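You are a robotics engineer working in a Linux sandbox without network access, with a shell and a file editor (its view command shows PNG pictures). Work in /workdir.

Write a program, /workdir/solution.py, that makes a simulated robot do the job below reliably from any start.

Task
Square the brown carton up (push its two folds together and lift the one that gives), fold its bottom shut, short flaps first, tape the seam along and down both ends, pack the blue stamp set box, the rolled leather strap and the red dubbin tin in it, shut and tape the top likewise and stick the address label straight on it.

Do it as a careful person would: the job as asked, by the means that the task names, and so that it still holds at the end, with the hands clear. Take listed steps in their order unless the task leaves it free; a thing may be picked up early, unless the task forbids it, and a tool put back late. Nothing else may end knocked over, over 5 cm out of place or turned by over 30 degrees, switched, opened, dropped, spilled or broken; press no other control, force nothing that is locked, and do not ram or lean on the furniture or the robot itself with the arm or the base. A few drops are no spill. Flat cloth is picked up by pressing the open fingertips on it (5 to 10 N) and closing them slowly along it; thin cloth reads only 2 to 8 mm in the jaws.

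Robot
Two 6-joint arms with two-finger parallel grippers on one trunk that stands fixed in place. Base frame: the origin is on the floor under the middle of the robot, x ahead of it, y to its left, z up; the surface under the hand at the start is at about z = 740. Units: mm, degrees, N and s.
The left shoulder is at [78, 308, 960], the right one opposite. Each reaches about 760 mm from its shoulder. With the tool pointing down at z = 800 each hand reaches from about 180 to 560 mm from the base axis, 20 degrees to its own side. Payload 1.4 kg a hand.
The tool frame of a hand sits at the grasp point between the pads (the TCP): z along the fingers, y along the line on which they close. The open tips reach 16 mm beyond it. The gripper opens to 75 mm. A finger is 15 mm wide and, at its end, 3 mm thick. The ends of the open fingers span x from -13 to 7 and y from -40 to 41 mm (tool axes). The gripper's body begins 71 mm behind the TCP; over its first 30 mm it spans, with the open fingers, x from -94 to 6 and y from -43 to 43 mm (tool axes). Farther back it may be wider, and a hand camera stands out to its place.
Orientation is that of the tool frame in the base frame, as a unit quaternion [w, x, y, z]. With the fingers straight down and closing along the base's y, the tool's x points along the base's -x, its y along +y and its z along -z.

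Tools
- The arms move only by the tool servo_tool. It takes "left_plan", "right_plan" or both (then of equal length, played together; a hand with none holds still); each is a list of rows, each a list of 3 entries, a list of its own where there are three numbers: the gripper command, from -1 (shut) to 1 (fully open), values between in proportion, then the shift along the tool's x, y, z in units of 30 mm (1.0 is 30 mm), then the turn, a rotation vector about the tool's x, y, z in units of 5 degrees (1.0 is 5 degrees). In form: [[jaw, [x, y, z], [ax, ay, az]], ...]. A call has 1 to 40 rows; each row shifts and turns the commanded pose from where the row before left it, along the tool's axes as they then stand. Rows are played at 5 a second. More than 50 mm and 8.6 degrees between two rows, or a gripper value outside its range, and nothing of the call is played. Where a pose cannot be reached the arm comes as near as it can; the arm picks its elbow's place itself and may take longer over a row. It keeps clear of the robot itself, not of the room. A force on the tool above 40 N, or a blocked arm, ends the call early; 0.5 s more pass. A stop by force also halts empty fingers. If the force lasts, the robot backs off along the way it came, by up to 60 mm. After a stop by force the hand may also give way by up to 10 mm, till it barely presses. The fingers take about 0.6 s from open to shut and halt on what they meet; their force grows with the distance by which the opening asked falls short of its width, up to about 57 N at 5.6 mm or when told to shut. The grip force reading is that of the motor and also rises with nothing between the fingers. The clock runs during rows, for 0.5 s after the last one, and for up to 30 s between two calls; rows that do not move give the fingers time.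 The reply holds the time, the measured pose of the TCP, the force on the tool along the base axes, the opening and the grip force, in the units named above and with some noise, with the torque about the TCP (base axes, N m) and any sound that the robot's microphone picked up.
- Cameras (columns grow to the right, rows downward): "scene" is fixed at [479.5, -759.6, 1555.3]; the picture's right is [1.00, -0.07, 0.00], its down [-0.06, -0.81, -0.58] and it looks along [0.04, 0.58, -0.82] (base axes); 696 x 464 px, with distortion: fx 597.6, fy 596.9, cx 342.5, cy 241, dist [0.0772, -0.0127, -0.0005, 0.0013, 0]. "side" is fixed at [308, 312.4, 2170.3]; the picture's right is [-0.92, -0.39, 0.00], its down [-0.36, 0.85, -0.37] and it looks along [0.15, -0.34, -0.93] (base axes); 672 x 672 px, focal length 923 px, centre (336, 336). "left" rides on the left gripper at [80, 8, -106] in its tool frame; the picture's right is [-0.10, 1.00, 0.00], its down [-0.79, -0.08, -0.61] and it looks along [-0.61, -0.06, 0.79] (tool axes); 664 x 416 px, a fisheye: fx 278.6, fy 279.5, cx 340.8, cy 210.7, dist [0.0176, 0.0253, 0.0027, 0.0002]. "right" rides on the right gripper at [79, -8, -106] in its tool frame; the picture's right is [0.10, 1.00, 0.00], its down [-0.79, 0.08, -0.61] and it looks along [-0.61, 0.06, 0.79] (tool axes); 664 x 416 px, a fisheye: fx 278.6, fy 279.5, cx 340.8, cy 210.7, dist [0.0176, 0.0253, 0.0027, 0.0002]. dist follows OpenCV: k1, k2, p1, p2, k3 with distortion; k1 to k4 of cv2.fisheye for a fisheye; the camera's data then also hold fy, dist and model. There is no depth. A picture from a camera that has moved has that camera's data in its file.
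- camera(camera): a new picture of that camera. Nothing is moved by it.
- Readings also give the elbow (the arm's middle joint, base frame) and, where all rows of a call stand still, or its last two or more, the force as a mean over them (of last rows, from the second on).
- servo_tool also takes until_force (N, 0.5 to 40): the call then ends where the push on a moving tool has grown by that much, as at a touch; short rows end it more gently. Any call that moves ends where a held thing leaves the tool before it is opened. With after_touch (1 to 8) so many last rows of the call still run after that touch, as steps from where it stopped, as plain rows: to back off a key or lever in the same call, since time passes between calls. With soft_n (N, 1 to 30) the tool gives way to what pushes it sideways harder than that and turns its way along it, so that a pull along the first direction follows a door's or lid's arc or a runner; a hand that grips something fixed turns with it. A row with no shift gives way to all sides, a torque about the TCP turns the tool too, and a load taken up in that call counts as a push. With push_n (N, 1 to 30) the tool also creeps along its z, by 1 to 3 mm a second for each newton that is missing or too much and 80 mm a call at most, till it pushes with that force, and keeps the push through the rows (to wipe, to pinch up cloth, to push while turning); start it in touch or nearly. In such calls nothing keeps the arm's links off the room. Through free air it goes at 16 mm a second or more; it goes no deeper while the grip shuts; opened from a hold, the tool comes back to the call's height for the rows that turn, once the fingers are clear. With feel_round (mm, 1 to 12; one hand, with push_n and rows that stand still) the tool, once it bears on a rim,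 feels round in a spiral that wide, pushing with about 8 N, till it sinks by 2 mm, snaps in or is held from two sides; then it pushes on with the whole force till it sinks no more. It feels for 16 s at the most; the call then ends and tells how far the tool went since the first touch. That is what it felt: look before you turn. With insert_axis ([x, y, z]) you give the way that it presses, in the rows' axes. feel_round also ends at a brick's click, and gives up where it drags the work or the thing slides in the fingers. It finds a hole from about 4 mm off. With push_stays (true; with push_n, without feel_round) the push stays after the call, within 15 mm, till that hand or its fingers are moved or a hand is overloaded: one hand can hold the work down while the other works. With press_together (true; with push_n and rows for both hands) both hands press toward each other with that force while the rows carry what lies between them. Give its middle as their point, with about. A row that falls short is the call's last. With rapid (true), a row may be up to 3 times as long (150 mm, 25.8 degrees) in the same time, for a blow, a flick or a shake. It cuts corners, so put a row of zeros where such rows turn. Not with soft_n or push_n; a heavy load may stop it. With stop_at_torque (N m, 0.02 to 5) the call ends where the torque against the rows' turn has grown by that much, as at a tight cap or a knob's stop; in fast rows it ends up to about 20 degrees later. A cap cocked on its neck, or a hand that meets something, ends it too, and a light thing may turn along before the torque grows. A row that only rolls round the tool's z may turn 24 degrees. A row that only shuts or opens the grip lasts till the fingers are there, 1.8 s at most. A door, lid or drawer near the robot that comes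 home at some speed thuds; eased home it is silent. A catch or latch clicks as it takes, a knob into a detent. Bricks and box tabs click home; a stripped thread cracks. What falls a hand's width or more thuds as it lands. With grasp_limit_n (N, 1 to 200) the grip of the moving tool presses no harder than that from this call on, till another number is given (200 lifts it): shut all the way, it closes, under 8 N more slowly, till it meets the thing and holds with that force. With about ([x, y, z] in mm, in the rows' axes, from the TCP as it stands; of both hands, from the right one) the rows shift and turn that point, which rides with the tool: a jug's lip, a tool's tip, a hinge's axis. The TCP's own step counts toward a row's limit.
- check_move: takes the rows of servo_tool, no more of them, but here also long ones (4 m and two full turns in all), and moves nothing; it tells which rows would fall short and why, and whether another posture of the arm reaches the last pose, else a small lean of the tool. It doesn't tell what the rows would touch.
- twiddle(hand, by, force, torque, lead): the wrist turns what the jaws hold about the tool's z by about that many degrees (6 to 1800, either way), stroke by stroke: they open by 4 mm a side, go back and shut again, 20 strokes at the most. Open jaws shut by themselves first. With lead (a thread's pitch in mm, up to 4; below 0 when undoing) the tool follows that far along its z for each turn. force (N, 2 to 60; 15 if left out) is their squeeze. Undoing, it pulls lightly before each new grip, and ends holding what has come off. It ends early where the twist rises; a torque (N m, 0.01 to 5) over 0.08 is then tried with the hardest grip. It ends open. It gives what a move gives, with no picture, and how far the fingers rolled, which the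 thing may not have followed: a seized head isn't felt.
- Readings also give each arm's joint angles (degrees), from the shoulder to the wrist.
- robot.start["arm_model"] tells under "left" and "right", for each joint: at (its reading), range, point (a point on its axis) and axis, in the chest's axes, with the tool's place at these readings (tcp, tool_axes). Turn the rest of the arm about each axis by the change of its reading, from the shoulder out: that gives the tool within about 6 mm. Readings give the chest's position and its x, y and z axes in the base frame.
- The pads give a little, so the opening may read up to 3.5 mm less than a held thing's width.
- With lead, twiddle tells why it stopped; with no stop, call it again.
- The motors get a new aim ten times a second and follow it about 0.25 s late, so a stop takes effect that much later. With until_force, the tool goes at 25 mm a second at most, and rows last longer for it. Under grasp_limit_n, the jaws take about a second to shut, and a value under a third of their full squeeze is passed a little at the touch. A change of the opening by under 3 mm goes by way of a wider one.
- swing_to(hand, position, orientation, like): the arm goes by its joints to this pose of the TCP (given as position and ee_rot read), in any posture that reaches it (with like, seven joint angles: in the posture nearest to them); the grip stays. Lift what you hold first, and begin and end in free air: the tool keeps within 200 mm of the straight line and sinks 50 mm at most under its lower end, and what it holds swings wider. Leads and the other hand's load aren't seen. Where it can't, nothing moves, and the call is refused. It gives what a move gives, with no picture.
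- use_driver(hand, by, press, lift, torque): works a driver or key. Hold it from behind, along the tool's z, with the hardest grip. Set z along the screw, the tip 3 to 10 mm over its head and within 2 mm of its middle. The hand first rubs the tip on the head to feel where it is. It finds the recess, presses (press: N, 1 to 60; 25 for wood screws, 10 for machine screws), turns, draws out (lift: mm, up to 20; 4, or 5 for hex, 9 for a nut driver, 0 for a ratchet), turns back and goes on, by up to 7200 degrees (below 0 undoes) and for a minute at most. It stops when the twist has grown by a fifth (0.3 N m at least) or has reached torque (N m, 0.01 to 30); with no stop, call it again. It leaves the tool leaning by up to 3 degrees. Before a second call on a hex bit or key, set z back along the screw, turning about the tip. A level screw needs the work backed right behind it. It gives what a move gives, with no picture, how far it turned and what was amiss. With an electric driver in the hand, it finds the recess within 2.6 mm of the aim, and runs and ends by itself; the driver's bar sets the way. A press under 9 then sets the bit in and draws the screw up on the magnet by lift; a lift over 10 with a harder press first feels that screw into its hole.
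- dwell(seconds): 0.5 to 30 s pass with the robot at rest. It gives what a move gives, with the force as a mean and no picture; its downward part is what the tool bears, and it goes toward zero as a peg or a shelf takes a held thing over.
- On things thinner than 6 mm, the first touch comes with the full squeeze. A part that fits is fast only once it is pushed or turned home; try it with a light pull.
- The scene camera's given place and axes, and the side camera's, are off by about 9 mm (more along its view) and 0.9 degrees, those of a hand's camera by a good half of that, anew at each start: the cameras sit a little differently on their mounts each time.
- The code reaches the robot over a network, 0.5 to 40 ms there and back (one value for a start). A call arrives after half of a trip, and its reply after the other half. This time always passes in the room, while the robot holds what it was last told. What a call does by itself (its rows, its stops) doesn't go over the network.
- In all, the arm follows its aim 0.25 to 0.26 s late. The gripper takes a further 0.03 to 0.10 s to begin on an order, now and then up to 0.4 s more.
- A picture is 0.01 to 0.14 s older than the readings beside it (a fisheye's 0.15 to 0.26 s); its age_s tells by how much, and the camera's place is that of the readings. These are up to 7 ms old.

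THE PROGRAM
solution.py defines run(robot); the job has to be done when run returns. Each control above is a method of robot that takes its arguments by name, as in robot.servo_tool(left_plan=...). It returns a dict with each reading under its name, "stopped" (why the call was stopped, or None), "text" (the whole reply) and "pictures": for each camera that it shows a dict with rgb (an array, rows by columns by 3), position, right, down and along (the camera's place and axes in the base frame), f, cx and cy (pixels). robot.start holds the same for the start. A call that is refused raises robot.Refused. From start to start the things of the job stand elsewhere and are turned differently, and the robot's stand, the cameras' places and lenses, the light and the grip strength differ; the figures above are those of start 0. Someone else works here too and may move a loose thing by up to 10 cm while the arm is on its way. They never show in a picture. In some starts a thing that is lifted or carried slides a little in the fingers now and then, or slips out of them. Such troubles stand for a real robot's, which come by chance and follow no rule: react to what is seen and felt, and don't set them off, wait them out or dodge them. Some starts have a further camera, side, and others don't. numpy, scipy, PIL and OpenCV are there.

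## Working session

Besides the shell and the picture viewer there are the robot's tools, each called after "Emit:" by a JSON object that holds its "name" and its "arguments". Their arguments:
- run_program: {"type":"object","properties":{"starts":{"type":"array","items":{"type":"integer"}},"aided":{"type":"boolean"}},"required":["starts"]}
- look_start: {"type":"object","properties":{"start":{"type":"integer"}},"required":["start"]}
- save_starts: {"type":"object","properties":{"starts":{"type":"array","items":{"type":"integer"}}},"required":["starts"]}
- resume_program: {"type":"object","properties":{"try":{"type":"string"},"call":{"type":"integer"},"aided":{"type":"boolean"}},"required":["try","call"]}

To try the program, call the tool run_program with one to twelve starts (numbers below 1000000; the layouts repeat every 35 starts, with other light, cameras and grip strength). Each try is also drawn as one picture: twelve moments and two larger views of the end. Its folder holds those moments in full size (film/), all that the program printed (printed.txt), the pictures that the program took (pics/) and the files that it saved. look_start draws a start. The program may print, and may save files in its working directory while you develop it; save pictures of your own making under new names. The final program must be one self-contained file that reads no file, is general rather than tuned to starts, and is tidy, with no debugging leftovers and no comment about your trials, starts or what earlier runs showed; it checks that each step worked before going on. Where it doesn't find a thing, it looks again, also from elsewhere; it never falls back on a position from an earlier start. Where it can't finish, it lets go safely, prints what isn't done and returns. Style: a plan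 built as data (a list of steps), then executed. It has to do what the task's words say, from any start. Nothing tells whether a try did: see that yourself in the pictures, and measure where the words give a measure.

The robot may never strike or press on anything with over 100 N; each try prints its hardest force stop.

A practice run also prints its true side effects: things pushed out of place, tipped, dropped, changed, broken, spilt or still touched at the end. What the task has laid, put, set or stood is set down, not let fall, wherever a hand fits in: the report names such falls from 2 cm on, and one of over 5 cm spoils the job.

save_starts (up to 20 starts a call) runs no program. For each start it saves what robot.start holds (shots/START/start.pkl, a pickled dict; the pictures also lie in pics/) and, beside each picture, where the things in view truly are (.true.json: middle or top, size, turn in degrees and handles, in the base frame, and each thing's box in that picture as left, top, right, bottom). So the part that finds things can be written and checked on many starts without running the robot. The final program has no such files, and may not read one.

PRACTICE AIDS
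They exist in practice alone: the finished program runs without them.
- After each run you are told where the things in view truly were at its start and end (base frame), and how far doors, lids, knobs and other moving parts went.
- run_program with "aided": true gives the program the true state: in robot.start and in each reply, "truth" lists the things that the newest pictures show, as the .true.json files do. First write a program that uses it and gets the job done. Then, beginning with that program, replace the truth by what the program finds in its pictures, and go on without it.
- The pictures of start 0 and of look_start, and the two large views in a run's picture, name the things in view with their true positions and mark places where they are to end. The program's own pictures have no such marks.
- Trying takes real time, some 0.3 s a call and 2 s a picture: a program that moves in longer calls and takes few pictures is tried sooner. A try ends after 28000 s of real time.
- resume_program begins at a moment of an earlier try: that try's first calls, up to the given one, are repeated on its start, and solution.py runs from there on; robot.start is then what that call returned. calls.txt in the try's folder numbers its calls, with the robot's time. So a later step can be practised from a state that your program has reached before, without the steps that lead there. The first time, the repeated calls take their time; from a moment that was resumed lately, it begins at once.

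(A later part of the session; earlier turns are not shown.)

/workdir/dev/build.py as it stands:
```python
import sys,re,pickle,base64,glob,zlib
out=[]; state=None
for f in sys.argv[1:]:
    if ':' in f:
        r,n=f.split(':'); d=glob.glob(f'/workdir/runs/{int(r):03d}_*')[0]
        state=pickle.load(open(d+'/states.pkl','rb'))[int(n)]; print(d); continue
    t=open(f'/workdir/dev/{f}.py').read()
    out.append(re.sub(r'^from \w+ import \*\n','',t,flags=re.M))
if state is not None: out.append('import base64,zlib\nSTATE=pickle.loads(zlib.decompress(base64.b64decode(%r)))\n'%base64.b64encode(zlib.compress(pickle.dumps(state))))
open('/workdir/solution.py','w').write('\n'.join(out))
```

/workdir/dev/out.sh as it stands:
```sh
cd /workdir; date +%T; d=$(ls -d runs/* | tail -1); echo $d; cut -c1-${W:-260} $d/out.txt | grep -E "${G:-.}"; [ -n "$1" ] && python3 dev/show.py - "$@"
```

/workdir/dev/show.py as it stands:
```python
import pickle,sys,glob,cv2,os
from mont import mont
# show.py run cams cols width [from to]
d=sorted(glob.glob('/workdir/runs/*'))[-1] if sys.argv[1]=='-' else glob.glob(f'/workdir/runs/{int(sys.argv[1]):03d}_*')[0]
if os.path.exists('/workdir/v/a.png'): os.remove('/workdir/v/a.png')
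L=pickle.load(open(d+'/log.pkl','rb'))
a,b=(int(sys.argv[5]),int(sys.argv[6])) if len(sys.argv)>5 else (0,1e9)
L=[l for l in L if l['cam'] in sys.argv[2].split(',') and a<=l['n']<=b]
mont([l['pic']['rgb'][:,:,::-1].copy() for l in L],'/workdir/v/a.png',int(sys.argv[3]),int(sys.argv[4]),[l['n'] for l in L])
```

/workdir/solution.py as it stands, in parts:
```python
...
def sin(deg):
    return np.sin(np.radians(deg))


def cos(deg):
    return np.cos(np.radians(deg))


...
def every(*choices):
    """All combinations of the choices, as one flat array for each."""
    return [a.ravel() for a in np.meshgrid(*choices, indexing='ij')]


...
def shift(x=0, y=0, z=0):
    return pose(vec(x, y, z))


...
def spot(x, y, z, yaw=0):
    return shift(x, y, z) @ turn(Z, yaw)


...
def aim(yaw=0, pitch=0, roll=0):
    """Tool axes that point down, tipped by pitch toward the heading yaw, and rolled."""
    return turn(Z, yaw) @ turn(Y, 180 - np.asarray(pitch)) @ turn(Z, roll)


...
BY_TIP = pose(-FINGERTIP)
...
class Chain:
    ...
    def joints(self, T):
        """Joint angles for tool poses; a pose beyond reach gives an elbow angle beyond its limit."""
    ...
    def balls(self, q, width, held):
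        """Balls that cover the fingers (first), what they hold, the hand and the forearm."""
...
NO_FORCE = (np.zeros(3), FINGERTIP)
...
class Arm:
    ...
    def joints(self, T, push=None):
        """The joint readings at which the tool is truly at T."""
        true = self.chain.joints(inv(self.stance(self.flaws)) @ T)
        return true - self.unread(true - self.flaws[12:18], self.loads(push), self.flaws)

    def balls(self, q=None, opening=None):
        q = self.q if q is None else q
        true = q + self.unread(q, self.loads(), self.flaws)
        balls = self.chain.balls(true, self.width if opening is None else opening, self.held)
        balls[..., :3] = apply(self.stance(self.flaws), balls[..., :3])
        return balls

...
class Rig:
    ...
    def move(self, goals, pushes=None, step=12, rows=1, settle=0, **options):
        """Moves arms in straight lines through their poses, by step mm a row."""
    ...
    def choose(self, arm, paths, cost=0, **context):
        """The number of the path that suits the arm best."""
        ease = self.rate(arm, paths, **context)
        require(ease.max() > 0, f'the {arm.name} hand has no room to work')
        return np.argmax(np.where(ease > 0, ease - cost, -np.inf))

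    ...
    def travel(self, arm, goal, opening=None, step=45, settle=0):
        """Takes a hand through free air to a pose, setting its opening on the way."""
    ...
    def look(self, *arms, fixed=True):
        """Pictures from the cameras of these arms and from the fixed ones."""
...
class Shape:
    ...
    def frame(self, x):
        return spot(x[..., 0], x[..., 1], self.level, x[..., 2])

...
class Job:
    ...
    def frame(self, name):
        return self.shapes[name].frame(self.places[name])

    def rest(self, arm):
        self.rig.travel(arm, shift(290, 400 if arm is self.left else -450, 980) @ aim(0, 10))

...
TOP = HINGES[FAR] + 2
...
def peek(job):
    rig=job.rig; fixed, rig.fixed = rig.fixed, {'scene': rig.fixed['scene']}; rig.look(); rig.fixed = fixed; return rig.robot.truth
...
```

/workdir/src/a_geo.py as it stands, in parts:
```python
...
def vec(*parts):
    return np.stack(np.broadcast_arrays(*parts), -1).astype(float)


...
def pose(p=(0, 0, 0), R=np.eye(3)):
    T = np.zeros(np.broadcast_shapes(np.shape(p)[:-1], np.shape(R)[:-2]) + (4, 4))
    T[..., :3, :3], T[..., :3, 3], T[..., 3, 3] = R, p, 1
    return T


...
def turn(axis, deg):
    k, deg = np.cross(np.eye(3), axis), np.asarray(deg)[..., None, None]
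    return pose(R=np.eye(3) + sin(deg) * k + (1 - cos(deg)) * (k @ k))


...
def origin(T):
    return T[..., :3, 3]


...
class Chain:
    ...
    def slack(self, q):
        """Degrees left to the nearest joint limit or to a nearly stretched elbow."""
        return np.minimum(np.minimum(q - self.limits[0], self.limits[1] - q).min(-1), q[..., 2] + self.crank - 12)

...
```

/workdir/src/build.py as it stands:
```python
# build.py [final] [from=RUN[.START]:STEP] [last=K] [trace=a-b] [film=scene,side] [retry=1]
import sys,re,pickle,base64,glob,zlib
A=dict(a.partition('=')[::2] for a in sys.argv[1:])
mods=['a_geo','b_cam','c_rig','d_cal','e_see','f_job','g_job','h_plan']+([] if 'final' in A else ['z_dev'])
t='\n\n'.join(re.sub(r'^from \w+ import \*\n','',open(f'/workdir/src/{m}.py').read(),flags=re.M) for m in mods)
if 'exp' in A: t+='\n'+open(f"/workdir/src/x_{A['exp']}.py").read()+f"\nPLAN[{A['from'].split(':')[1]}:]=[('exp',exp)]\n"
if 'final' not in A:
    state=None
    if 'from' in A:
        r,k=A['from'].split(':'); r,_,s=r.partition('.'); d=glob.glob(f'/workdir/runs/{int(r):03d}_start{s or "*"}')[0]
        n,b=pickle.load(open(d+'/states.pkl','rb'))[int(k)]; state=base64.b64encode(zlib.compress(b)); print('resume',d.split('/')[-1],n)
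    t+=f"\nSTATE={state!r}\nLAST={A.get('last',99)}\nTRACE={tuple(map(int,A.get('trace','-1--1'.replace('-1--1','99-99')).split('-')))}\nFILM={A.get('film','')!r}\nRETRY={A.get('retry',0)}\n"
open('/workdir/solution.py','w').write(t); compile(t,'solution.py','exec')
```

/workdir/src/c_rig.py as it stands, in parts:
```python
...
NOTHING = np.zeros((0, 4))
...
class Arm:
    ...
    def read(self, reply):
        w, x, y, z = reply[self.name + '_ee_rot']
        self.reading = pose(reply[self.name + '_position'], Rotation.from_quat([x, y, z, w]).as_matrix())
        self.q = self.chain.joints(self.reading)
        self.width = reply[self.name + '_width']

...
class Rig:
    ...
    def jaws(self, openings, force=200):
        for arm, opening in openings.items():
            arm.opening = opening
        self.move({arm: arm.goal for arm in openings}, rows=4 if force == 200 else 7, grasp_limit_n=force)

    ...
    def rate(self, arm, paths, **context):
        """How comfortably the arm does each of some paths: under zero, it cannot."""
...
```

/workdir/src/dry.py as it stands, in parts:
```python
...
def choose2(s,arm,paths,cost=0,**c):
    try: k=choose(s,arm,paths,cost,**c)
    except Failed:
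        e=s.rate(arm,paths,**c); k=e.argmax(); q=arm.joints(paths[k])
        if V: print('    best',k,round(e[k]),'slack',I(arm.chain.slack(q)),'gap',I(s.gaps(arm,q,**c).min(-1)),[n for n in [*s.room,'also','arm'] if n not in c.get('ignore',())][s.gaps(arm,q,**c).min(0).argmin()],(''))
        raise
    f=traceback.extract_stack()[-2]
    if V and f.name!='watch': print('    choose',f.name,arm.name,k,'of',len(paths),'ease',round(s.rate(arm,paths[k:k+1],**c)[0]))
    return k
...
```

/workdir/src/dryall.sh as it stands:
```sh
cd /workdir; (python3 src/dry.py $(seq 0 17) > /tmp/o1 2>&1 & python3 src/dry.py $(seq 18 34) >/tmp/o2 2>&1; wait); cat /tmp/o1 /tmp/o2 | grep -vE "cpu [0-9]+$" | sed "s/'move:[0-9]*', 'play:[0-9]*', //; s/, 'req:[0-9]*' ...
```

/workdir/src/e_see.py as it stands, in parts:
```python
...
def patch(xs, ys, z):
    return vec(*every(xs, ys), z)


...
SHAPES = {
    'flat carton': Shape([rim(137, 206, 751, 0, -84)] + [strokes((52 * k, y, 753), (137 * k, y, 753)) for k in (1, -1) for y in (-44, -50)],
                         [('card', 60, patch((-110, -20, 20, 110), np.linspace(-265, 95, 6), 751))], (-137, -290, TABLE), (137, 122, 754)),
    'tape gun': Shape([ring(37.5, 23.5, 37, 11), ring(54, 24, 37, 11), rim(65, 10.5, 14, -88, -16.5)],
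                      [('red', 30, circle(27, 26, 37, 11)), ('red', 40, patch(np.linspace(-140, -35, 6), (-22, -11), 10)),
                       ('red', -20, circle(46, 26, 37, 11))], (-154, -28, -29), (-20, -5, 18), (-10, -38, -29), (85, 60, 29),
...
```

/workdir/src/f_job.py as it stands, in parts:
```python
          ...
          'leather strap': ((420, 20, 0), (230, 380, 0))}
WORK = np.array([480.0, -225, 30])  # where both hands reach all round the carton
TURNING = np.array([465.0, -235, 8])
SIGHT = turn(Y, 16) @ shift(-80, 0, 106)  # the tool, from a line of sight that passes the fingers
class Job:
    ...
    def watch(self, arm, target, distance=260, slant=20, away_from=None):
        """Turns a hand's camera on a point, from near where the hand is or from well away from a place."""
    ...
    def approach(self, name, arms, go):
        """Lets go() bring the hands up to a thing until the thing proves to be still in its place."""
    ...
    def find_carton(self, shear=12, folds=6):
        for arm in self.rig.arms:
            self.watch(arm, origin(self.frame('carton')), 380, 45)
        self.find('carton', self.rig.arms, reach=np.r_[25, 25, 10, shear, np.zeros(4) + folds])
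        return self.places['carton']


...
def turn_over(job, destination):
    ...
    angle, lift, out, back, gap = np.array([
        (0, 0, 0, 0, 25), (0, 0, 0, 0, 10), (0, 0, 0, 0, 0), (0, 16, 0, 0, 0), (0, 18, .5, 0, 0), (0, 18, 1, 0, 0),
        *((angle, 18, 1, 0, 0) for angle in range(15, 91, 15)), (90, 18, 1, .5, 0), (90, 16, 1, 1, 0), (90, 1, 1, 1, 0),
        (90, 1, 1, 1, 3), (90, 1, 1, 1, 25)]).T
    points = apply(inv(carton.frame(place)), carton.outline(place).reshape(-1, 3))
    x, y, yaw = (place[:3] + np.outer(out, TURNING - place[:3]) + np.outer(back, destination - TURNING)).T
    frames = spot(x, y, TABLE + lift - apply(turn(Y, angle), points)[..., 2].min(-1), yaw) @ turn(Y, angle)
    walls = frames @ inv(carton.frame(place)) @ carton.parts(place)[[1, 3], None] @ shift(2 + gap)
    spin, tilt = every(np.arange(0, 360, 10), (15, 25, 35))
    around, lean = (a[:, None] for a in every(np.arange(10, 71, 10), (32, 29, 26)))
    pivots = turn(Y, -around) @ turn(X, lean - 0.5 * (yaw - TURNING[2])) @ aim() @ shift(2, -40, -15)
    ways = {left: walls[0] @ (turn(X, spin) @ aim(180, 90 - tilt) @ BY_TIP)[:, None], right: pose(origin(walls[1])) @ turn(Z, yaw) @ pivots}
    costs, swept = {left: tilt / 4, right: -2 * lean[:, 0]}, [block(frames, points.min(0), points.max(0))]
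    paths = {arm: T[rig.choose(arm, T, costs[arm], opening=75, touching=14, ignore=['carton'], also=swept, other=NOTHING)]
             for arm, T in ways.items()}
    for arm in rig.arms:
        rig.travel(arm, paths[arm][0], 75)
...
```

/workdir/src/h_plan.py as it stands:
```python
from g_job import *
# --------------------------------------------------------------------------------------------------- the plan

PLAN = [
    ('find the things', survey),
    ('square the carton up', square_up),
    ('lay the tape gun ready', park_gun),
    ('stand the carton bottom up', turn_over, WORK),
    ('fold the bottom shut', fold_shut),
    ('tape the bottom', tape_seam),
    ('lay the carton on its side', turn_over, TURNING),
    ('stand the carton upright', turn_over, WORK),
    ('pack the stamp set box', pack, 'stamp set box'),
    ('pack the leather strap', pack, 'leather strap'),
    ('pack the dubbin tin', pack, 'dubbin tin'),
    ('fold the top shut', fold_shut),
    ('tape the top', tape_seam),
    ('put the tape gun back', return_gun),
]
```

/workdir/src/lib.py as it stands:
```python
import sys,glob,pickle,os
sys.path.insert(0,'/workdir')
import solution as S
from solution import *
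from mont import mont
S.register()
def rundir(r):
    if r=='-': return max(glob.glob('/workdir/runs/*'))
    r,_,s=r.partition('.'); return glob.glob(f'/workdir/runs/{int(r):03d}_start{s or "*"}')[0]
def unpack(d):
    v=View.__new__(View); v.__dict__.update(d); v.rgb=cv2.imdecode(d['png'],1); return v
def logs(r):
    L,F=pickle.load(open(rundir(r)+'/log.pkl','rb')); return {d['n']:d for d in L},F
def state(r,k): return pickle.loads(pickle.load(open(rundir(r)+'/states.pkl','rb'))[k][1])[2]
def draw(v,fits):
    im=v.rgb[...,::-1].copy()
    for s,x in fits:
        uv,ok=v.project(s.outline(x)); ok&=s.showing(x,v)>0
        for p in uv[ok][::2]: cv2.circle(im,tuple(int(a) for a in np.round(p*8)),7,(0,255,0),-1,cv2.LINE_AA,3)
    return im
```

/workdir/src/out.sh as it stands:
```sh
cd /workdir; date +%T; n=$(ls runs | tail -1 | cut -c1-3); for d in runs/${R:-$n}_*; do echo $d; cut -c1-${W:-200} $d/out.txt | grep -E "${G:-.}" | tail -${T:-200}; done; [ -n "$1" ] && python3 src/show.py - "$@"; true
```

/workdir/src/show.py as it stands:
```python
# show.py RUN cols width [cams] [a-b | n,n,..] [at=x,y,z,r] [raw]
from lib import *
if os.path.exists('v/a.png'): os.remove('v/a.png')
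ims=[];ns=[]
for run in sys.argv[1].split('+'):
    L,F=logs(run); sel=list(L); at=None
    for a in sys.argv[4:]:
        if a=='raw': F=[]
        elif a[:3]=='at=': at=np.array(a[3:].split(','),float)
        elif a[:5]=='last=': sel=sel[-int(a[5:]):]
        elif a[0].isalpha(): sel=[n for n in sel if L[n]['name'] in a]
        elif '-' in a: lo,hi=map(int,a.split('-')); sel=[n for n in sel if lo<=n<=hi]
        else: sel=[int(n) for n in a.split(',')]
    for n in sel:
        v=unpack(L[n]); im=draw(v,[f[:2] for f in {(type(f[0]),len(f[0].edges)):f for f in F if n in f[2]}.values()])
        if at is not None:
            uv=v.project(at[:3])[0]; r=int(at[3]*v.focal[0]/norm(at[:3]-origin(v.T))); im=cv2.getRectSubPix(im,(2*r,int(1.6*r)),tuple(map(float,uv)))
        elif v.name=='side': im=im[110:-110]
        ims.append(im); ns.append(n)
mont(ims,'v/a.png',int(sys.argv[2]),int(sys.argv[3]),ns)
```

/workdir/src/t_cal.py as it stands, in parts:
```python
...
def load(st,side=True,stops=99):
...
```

View /workdir/v/a.png

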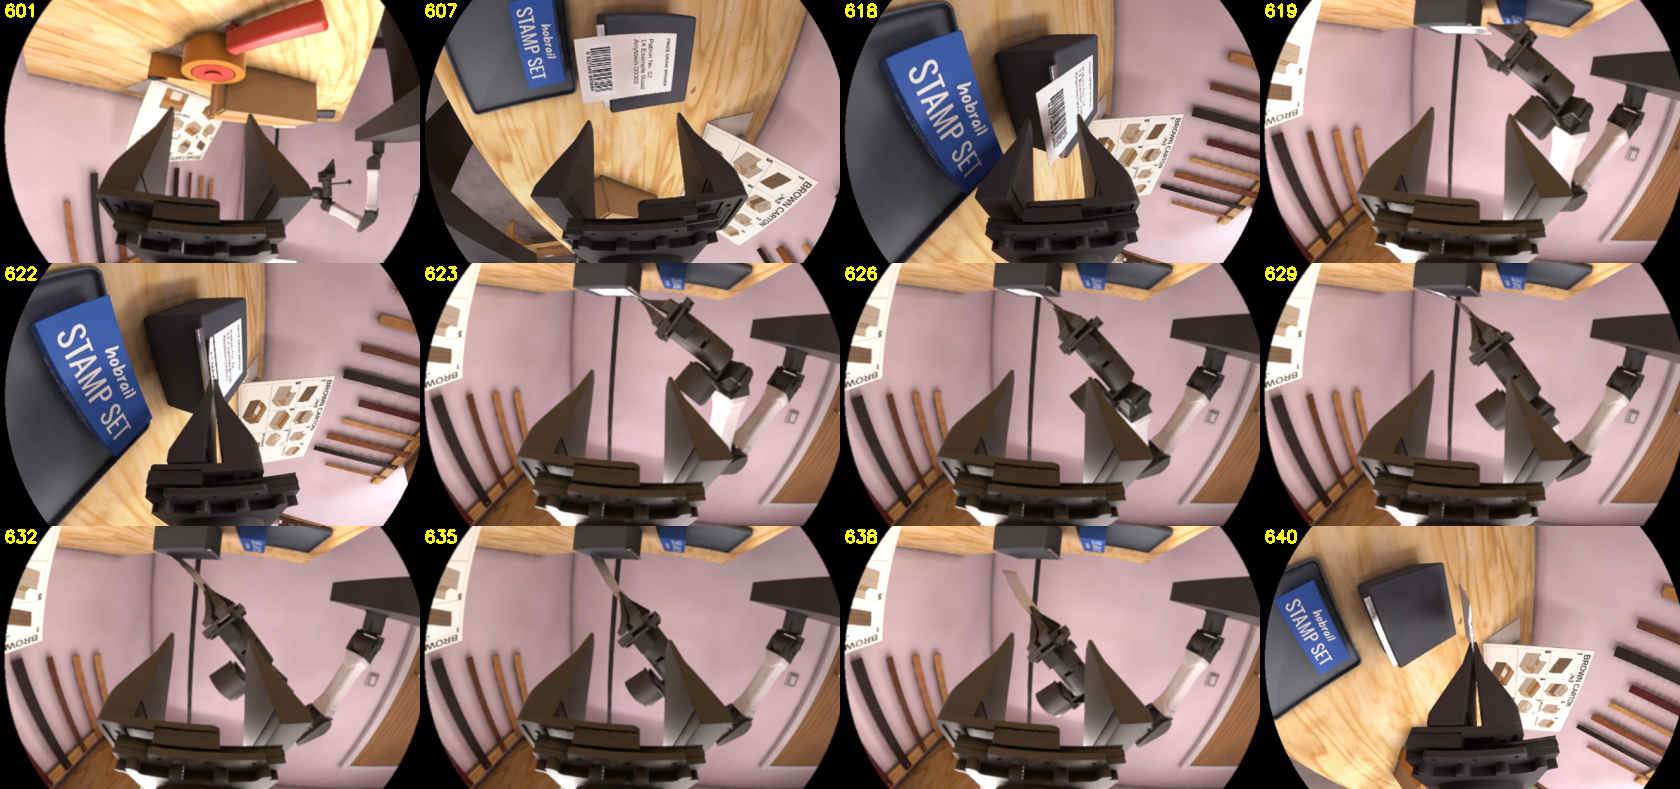

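```bash
cd /workdir && cat > src/x_lab2.py <<'E'
def exp(job):
    rig, left, right = job.rig, job.left, job.right
    def see():
        t = peek(job).get('address label'); rig.look(right, fixed=False); print(t and [t[k] for k in ('centre', 'yaw', 'tilt', 'foot_top_z')])
    field = job.frame('carton') @ spot(-43, 0, TOP, -90)
    rise = np.array([55, 42, 32, 22, 12, 4])
    path = field @ shift(57 - 95 * cos(rise), 0, 95 * sin(rise)) @ aim(0, 62, 90) @ BY_TIP
    along, height = np.array([(25, 40), (25, 0), (48, 0), (-50, 0)]).T
    ways = field @ shift(along, 0, height) @ (aim(*every(np.arange(60, 200, 15), (15, 30, 45), (-60, -30, 0, 30, 60))) @ BY_TIP)[:, None]
    wipe = ways[rig.choose(right, ways[:, :3], opening=0, touching=4, other=left.balls(left.joints(path[-1])))]; print(wipe[1].round(2))
    job.rest(right)
    rig.travel(left, path[0], step=30, settle=2)
    rig.move({left: path[1:3]}, step=5); see()
    rig.move({left: path[3:]}, step=5); see()
    rig.travel(right, wipe[0], 0)
    rig.move({right: wipe[1]}, {right: -8 * Z}, step=8); see()
    rig.move({left: shift(z=5) @ left.goal}, openings={left: 10}, rows=3); see()
    rig.move({left: left.goal @ shift(z=-20)}, step=5); see()
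    rig.move({left: left.goal @ shift(z=-40)}, step=5); see()
    rig.move({left: left.goal @ shift(z=-70)}, step=20)
    rig.move({right: wipe[2:]}, step=7); see()
    rig.move({right: shift(z=60) @ right.goal}, {right: NO_FORCE}); see()
    rig.travel(right, shift(600, -480, 960) @ aim(90, 35)); see()
E
python3 src/build.py from=46:15 trace=14-15 exp=lab2; sed -i "s/^PLAN\[15:\]=\[/PLAN[15:]=[('',0),/" solution.py
```

```text
resume 046_start1 641
```

Emit:
{"name": "resume_program", "arguments": {"try": "046_start1", "call": 641, "aided": true}}

```text
start 1: the program ran to its end; ended at 823 s after 43 calls; force stops 0; side effects: none; picture: runs/047_start1/film.png
truly, at the start (base frame, mm): brown carton middle [424.0, -41.0, 742.0], turned -84.0 degrees; blue stamp set box middle [429.0, 225.0, 762.0], turned -90.0 degrees; brown carton inside top [380.0, -46.0, 828.0], turned -84.0 degrees; rolled leather strap middle [341.0, 268.0, 760.0], turned -90.0 degrees; red dubbin tin middle [341.0, 182.0, 764.0], turned -90.0 degrees; address label middle [537.0, 193.0, 815.0], turned -89.0 degrees; brown carton left bottom flap middle [331.0, -15.0, 749.0], turned to 0.0 degrees (shut 90.0, open 0.0); brown carton front bottom flap middle [331.0, -51.0, 742.0], turned to 0.0 degrees (shut 90.0, open 0.0); brown carton back bottom flap middle [348.0, -220.0, 752.0], turned to 0.0 degrees (shut 90.0, open 0.0); brown carton left wall middle [421.0, -7.0, 749.0], turned to 2.0 degrees (shut 90.0, open 0.0); brown carton right bottom flap middle [355.0, -254.0, 745.0], turned to -0.0 degrees (shut 90.0, open 0.0); brown carton back wall middle [441.0, -211.0, 752.0], turned to 178.0 degrees (shut 90.0, open 0.0); brown carton right wall middle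 [445.0, -246.0, 745.0], turned to 2.0 degrees (shut 90.0, open 0.0); brown carton left top flap middle [510.0, 2.0, 749.0], turned to 0.0 degrees (shut 90.0, open 0.0); brown carton front top flap middle [518.0, -32.0, 742.0], turned to 0.0 degrees (shut 90.0, open 0.0); brown carton back top flap middle [535.0, -201.0, 752.0], turned to 0.0 degrees (shut 90.0, open 0.0)
truly, at the end (base frame, mm): brown carton middle [539.0, -124.0, 792.0], turned -49.0 degrees; blue stamp set box middle [435.0, 227.0, 762.0], turned -89.0 degrees; address label middle [439.0, -205.0, 845.0], turned -140.0 degrees; brown carton back top flap middle [441.0, -210.0, 843.0], turned to 90.1 degrees (shut 90.0, open 0.0); brown carton left top flap middle [423.0, -121.0, 839.0], turned to 89.9 degrees (shut 90.0, open 0.0); brown carton front top flap middle [506.0, -152.0, 843.0], turned to 90.1 degrees (shut 90.0, open 0.0); brown carton back wall middle [408.0, -238.0, 792.0], turned to 90.6 degrees (shut 90.0, open 0.0); brown carton right top flap middle [524.0, -241.0, 839.0], turned to 89.9 degrees (shut 90.0, open 0.0); brown carton left wall middle [394.0, -88.0, 792.0], turned to 89.4 degrees (shut 90.0, open 0.0); brown carton right wall middle [553.0, -273.0, 792.0], turned to 89.4 degrees (shut 90.0, open 0.0); red tape gun middle [473.0, -454.0, 769.0], turned 9.0 degrees; prize tray middle [383.0, 225.0, 746.0], turned -90.0 degrees; label feeder middle [563.0, 194.0, 777.0], turned -89.0 degrees; leaflet middle [850.0, -186.0, 873.0], turned -89.0 degrees
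truly, parts that move: brown carton left bottom flap turns from 90 (shut) to 0 (open) degrees: 0 at the start, 0 to 0 on the way, 0 at the end; brown carton front bottom flap turns from 90 (shut) to 0 (open) degrees: 0 at the start, 0 to 0 on the way, 0 at the end; brown carton back bottom flap turns from 90 (shut) to 0 (open) degrees: 0 at the start, 0 to 0 on the way, 0 at the end; brown carton left wall turns from 90 (shut) to 0 (open) degrees: 2 at the start, 2 to 89.4 on the way, 89.4 at the end; brown carton right bottom flap turns from 90 (shut) to 0 (open) degrees: -0 at the start, -0 to -0 on the way, -0 at the end; brown carton back wall turns from 90 (shut) to 0 (open) degrees: 178 at the start, 90.6 to 178 on the way, 90.6 at the end; brown carton right wall turns from 90 (shut) to 0 (open) degrees: 2 at the start, 2 to 89.4 on the way, 89.4 at the end; brown carton left top flap turns from 90 (shut) to 0 (open) degrees: 0 at the start, 0 to 90 on the way, 89.9 at the end
```

```bash
cd /workdir && W=150 sh src/out.sh 6 280 at=475,-250,846,110 raw
```

```text
22:15:45
runs/047_start1
[[  -0.3   -0.9    0.2  487.6]
 [  -0.9    0.3    0.1 -271. ]
 [  -0.1   -0.2   -1.   861.2]
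 [   0.     0.     0.     1. ]]
    646 exp l e-2,1,-7,1,0,0 F2,-3,-1 w0/52
[[477.0, -259.0, 872.0], -138.0, 29, [845.0, 898.0]]
    650 exp l e0,0,0,0,0,0 F-1,1,2 w0/52
[[472.0, -253.0, 854.0], -138.0, 1, [845.0, 863.0]]
    655 exp r e-12,2,-2,-1,2,1 F-3,2,18 w0/38
[[472.0, -254.0, 854.0], -138.0, 0, [845.0, 863.0]]
    659 exp l e-1,1,-4,0,0,0 F2,-1,-2 w10/0
[[471.0, -253.0, 851.0], -138.0, 0, [845.0, 857.0]]
    663 exp l e-1,0,-4,0,0,0 F2,-2,0 w10/0
[[470.0, -252.0, 845.0], -138.0, 0, [845.0, 845.0]]
    667 exp l e-1,0,-3,0,0,0 F1,-2,0 w10/0
[[470.0, -252.0, 845.0], -138.0, 0, [845.0, 845.0]]
    671 exp l e-3,1,-2,0,0,0 F2,-2,0 w10/0
    672 exp r e4,-3,-1,-2,-2,0 F4,-2,7 w0/38
[[440.0, -206.0, 845.0], -140.0, 0, [845.0, 845.0]]
    676 exp r e-4,2,-3,0,-1,0 F0,0,-1 w0/38
[[439.0, -205.0, 845.0], -140.0, 0, [845.0, 845.0]]
FAIL 679 Failed('the right hand cannot reach') ['exp:1495', 'travel:494', 'route:459', 'require:23']
```

View /workdir/v/a.png

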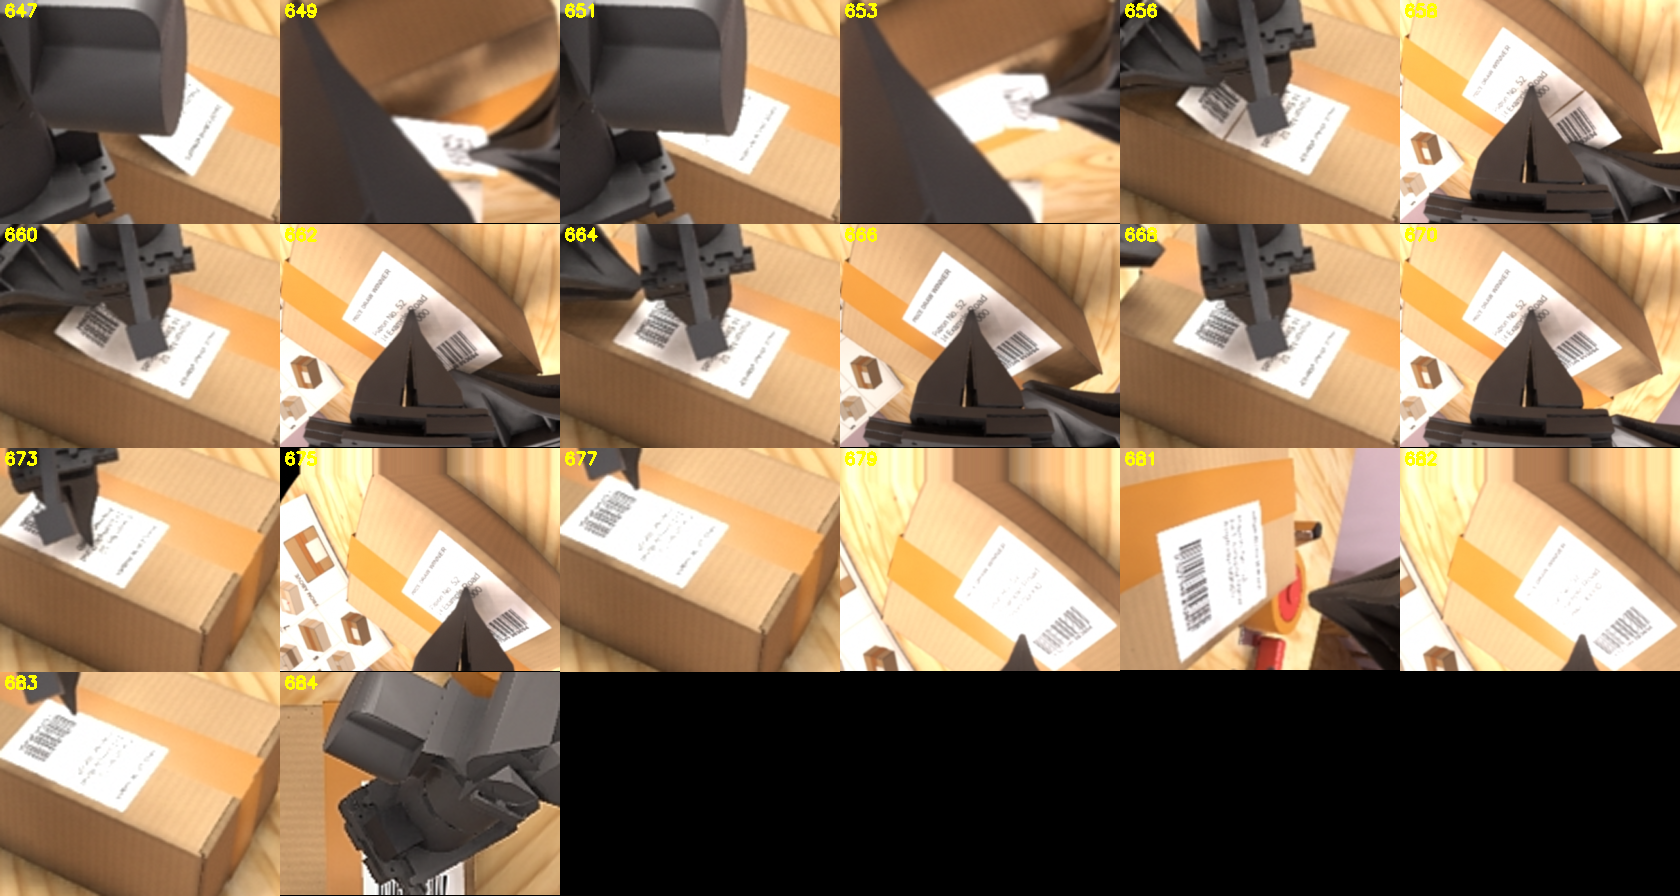

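```bash
cd /workdir
python3 - <<'E'
t=open('src/g_job.py').read()
t+='''

# --------------------------------------------------------------------------------------------------- the label

LABEL_FIELD = spot(-43, 0, TOP, -90)  # on the near flap, along the seam
FREE_LENGTH = 95  # of the label beyond the fingertips


def peel_label(job):
    """Pinches the end that overhangs the feeder, and lifts it over the rest so that the label peels."""
    rig, left = job.rig, job.left
    pitch, roll = (a[:, None] for a in every((60, 70, 50), (90, -90)))
    back, peeled, steeper = np.array([(60, 0, 0), (25, 0, 0), (0, 0, 0), (0, 25, 8), (0, 60, 10), (0, 135, 10)]).T

    def way_in():
        paths = job.frame('label') @ shift(-39 - back + 0.4 * peeled, 0, 815 + 0.8 * peeled) @ aim(0, pitch - steeper, roll) @ BY_TIP
        return paths[rig.choose(left, paths, np.arange(len(paths)) * 3, opening=40, touching=4)]
    job.approach('label', [left], lambda: job.watch(left, origin(job.frame('label')) + 815 * Z, 200, 25))
    path = way_in()
    rig.travel(left, path[0], 40)
    rig.move({left: path[1]}, settle=2)
    rig.move({left: path[2]}, settle=2)
    rig.jaws({left: 0})
    rig.move({left: path[3:]}, step=5)
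    left.held = vec(*every((-22, 22), 0, (35, 65, 95), 18))
    return np.sign(path[2][2, 1]) * 90


def stick_label(job):
    """Lays the label on the top, far end first, pins it while the left hand lets go, and dabs it down all over."""
    rig, left, right = job.rig, job.left, job.right
    job.find_carton(0, 0)
    job.rest(right)
    roll = peel_label(job)
    field = job.frame('carton') @ LABEL_FIELD
    rise = np.array([55, 42, 32, 22, 12, 4])
    path = field @ shift(57 - FREE_LENGTH * cos(rise), 0, FREE_LENGTH * sin(rise)) @ aim(0, 62, roll) @ BY_TIP
    points = field @ pose(np.r_[[(25, 0, 0)], patch((40, 0, -40), (-23, 0, 23), 0)])
    yaw, pitch, spin = every(np.arange(60, 200, 15), (25, 40), (-60, -30, 0, 30, 60))
    ways = points @ (aim(yaw, pitch, spin) @ BY_TIP)[:, None]
    beside = rig.rate(right, ways[:, :1], opening=0, touching=4, other=left.balls(left.joints(path[-1])))
    dabs = ways[rig.choose(right, ways, -beside, opening=0, touching=4, other=NOTHING)]
    rig.travel(left, path[0], step=30, settle=2)
    rig.move({left: path[1:]}, step=5)
    left.held = NOTHING
    rig.travel(right, shift(z=35) @ dabs[0], 0)
    rig.move({right: dabs[0]}, {right: -6 * Z}, step=8)
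    rig.move({left: shift(z=5) @ left.goal}, openings={left: 10}, rows=3)
    rig.move({left: left.goal @ shift(z=-60)}, step=6)
    job.watch(left, origin(field), 330, 50)
    for T in dabs[1:]:
        rig.move({right: shift(z=14) @ np.array([right.goal, T])}, {right: NO_FORCE}, rows=2)
        rig.move({right: T}, {right: -9 * Z}, step=5)
    rig.move({right: shift(z=50) @ right.goal}, {right: NO_FORCE})
'''
open('src/g_job.py','w').write(t)

t=open('src/f_job.py').read()
t=t.replace("WORK = np.array([480.0, -225, 30])","WORK = np.array([475.0, -255, 28])").replace("TURNING = np.array([465.0, -235, 8])","TURNING = np.array([465.0, -275, 8])")
t=t.replace("every(np.arange(0, 360, 10), (15, 25, 35))","every(np.arange(0, 360, 10), (15, 25, 35, 42))")
open('src/f_job.py','w').write(t)
t=open('src/h_plan.py').read()
t=t.replace("    ('put the tape gun back'","    ('stick the label on', stick_label),\n    ('put the tape gun back'")
open('src/h_plan.py','w').write(t)
t=open('src/dry.py').read()
t=t.replace("if V: print('    best'","if 1: print('    best'")
open('src/dry.py','w').write(t)
E
python3 src/build.py; python3 src/dry.py 1 v | grep -v way_in | cut -c1-150 | tail -n +7; sh src/dryall.sh 50
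```

```text
2 lay the tape gun ready 86 {'slack': (20, 'r', 501), 'room': (35, 'r', 1097)}
    choose turn_over left 21 of 144 ease 23
    choose turn_over right 10 of 21 ease 23
3 stand the carton bottom up 114 {'slack': (17, 'r', 1073), 'room': (21, 'l', 501)}
4 fold the bottom shut 160 {'slack': (2, 'r', 501), 'arms': (29, 'l', 1226)}
5 tape the bottom 234 {'slack': (16, 'l', 1266), 'arms': (19, 'r', 501), 'room': (26, 'r', 1097)}
    choose turn_over left 0 of 144 ease 25
    choose turn_over right 10 of 21 ease 24
6 lay the carton on its side 262 {'slack': (18, 'r', 501), 'room': (25, 'r', 1073)}
    choose turn_over left 29 of 144 ease 21
    choose turn_over right 8 of 21 ease 22
7 stand the carton upright 288 {'slack': (16, 'l', 1073), 'room': (21, 'l', 1073)}
    choose hand_over left 6 of 1796 ease 25
    choose pack right 0 of 32 ease 5
8 pack the stamp set box 337 {'slack': (10, 'r', 1326), 'room': (41, 'l', 1308)}
    choose hand_over left 4 of 1440 ease 25
    choose pack right 0 of 48 ease 6
9 pack the leather strap 389 {'slack': (11, 'r', 501), 'room': (32, 'r', 4)}
    choose pack right 34 of 48 ease 12
10 pack the dubbin tin 412 {'slack': (5, 'r', 501), 'room': (36, 'r', 4)}
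11 fold the top shut 461 {'slack': (9, 'r', 501), 'arms': (29, 'l', 1226), 'room': (21, 'r', 1172)}
12 tape the top 532 {'slack': (24, 'r', 1172), 'arms': (19, 'r', 501), 'room': (26, 'r', 1097)}
    choose stick_label right 64 of 100 ease 25
13 stick the label on 600 {'slack': (18, 'r', 1424), 'arms': (51, 'r', 1426), 'room': (62, 'l', 501)}
14 put the tape gun back 613 {'slack': (18, 'r', 501), 'arms': (61, 'r', 501), 'room': (35, 'r', 1097)}
1 ok 613 s cpu 13
2 FAIL 1 Failed(the right hand cannot reach) [square_up:982, push_folds:1027, lean_over:1044]
3 FAIL 14 Failed(the right hand cannot reach) [return_gun:1156, lay_gun:1141, travel:494, route:459]
4 FAIL 14 Failed(the right hand cannot reach) [return_gun:1156, lay_gun:1141, travel:494, route:459]
8 FAIL 14 Failed(the right hand cannot reach) [return_gun:1156, lay_gun:1141, travel:494, route:459]
9 FAIL 14 Failed(the right hand cannot reach) [return_gun:1156, lay_gun:1141, travel:494, route:459]
16 FAIL 8 Failed(there is no place to hand the stamp set box over) [pack:1360, hand_over:1346]
17 FAIL 14 Failed(the right hand cannot reach) [return_gun:1156, lay_gun:1141, travel:494, route:459]
    best 21 -1 slack 53,54,54,53,53,53,53,53,53,62,49 gap 68,3,-1,6,6,6,6,6,9,23,24 dubbin tin 
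19 FAIL 1 Failed(the left hand has no room to work) [square_up:982, push_folds:1012, approach:935, <lambda>:1012, paths:1006, choose:453]
20 FAIL 1 Failed(the right hand cannot reach) [square_up:982, push_folds:1027, lean_over:1044]
21 FAIL 8 Failed(there is no place to hand the stamp set box over) [pack:1360, hand_over:1346]
23 FAIL 14 Failed(the right hand cannot reach) [return_gun:1156, lay_gun:1146]
25 FAIL 14 Failed(the right hand cannot reach) [return_gun:1156, lay_gun:1146]
    best 0 -121 slack -12,-12,-12 gap 88,67,54 carton 
29 FAIL 2 Failed(the right hand has no room to work) [park_gun:1150, take_gun:1094, approach:935, <lambda>:1094, way_in:1093, choose:453]
30 FAIL 14 Failed(the right hand cannot reach) [return_gun:1156, lay_gun:1141, travel:494, route:459]
32 ok 563 s cpu 9 11:room(-2, l, 1172)
33 FAIL 1 Failed(the right hand cannot reach) [square_up:982, push_folds:1027, lean_over:1044]
20
```

```bash
cd /workdir && cat > src/o6.py <<'E'
from opt import *
P=pickle.load(open('/workdir/src/layouts.pkl','rb'))
for st in (29,19,21):
    F=SHAPES['tape gun'].frame(np.array(P[st]['tape gun']))
    for x in (-64,-85):
        for tilt in (0,8,16):
            T=shift(z=np.array([60,0]))@F@(shift(x,-16.5,0)@turn(X,-tilt)@aim(0,np.array([20,30,40,50])))[:,None]
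            print(st,x,tilt,*map(I,right.chain.slack(right.joints(T))))
E
python3 src/o6.py
```

```text
29 -64 0 -12,-12 -12,-12 -12,2 16,21
29 -64 8 -12,-12 4,15 23,28 34,37
29 -64 16 14,21 30,35 40,43 47,49
29 -85 0 -12,-12 -12,-12 1,12 21,25
29 -85 8 -12,1 15,22 29,33 38,41
29 -85 16 23,29 35,40 44,47 48,48
19 -64 0 -12,2 24,30 41,45 51,51
19 -64 8 18,25 38,42 52,55 56,56
19 -64 16 34,39 49,52 60,63 61,61
19 -85 0 9,19 32,38 47,51 50,50
19 -85 8 29,35 45,49 57,60 55,55
19 -85 16 42,46 55,58 65,68 60,60
21 -64 0 26,32 47,51 63,65 68,68
21 -64 8 34,39 53,56 67,70 71,67
21 -64 16 40,45 57,61 71,72 68,62
21 -85 0 37,42 55,59 69,71 67,67
21 -85 8 44,48 60,64 73,73 65,64
21 -85 16 49,53 65,68 72,70 62,59
```

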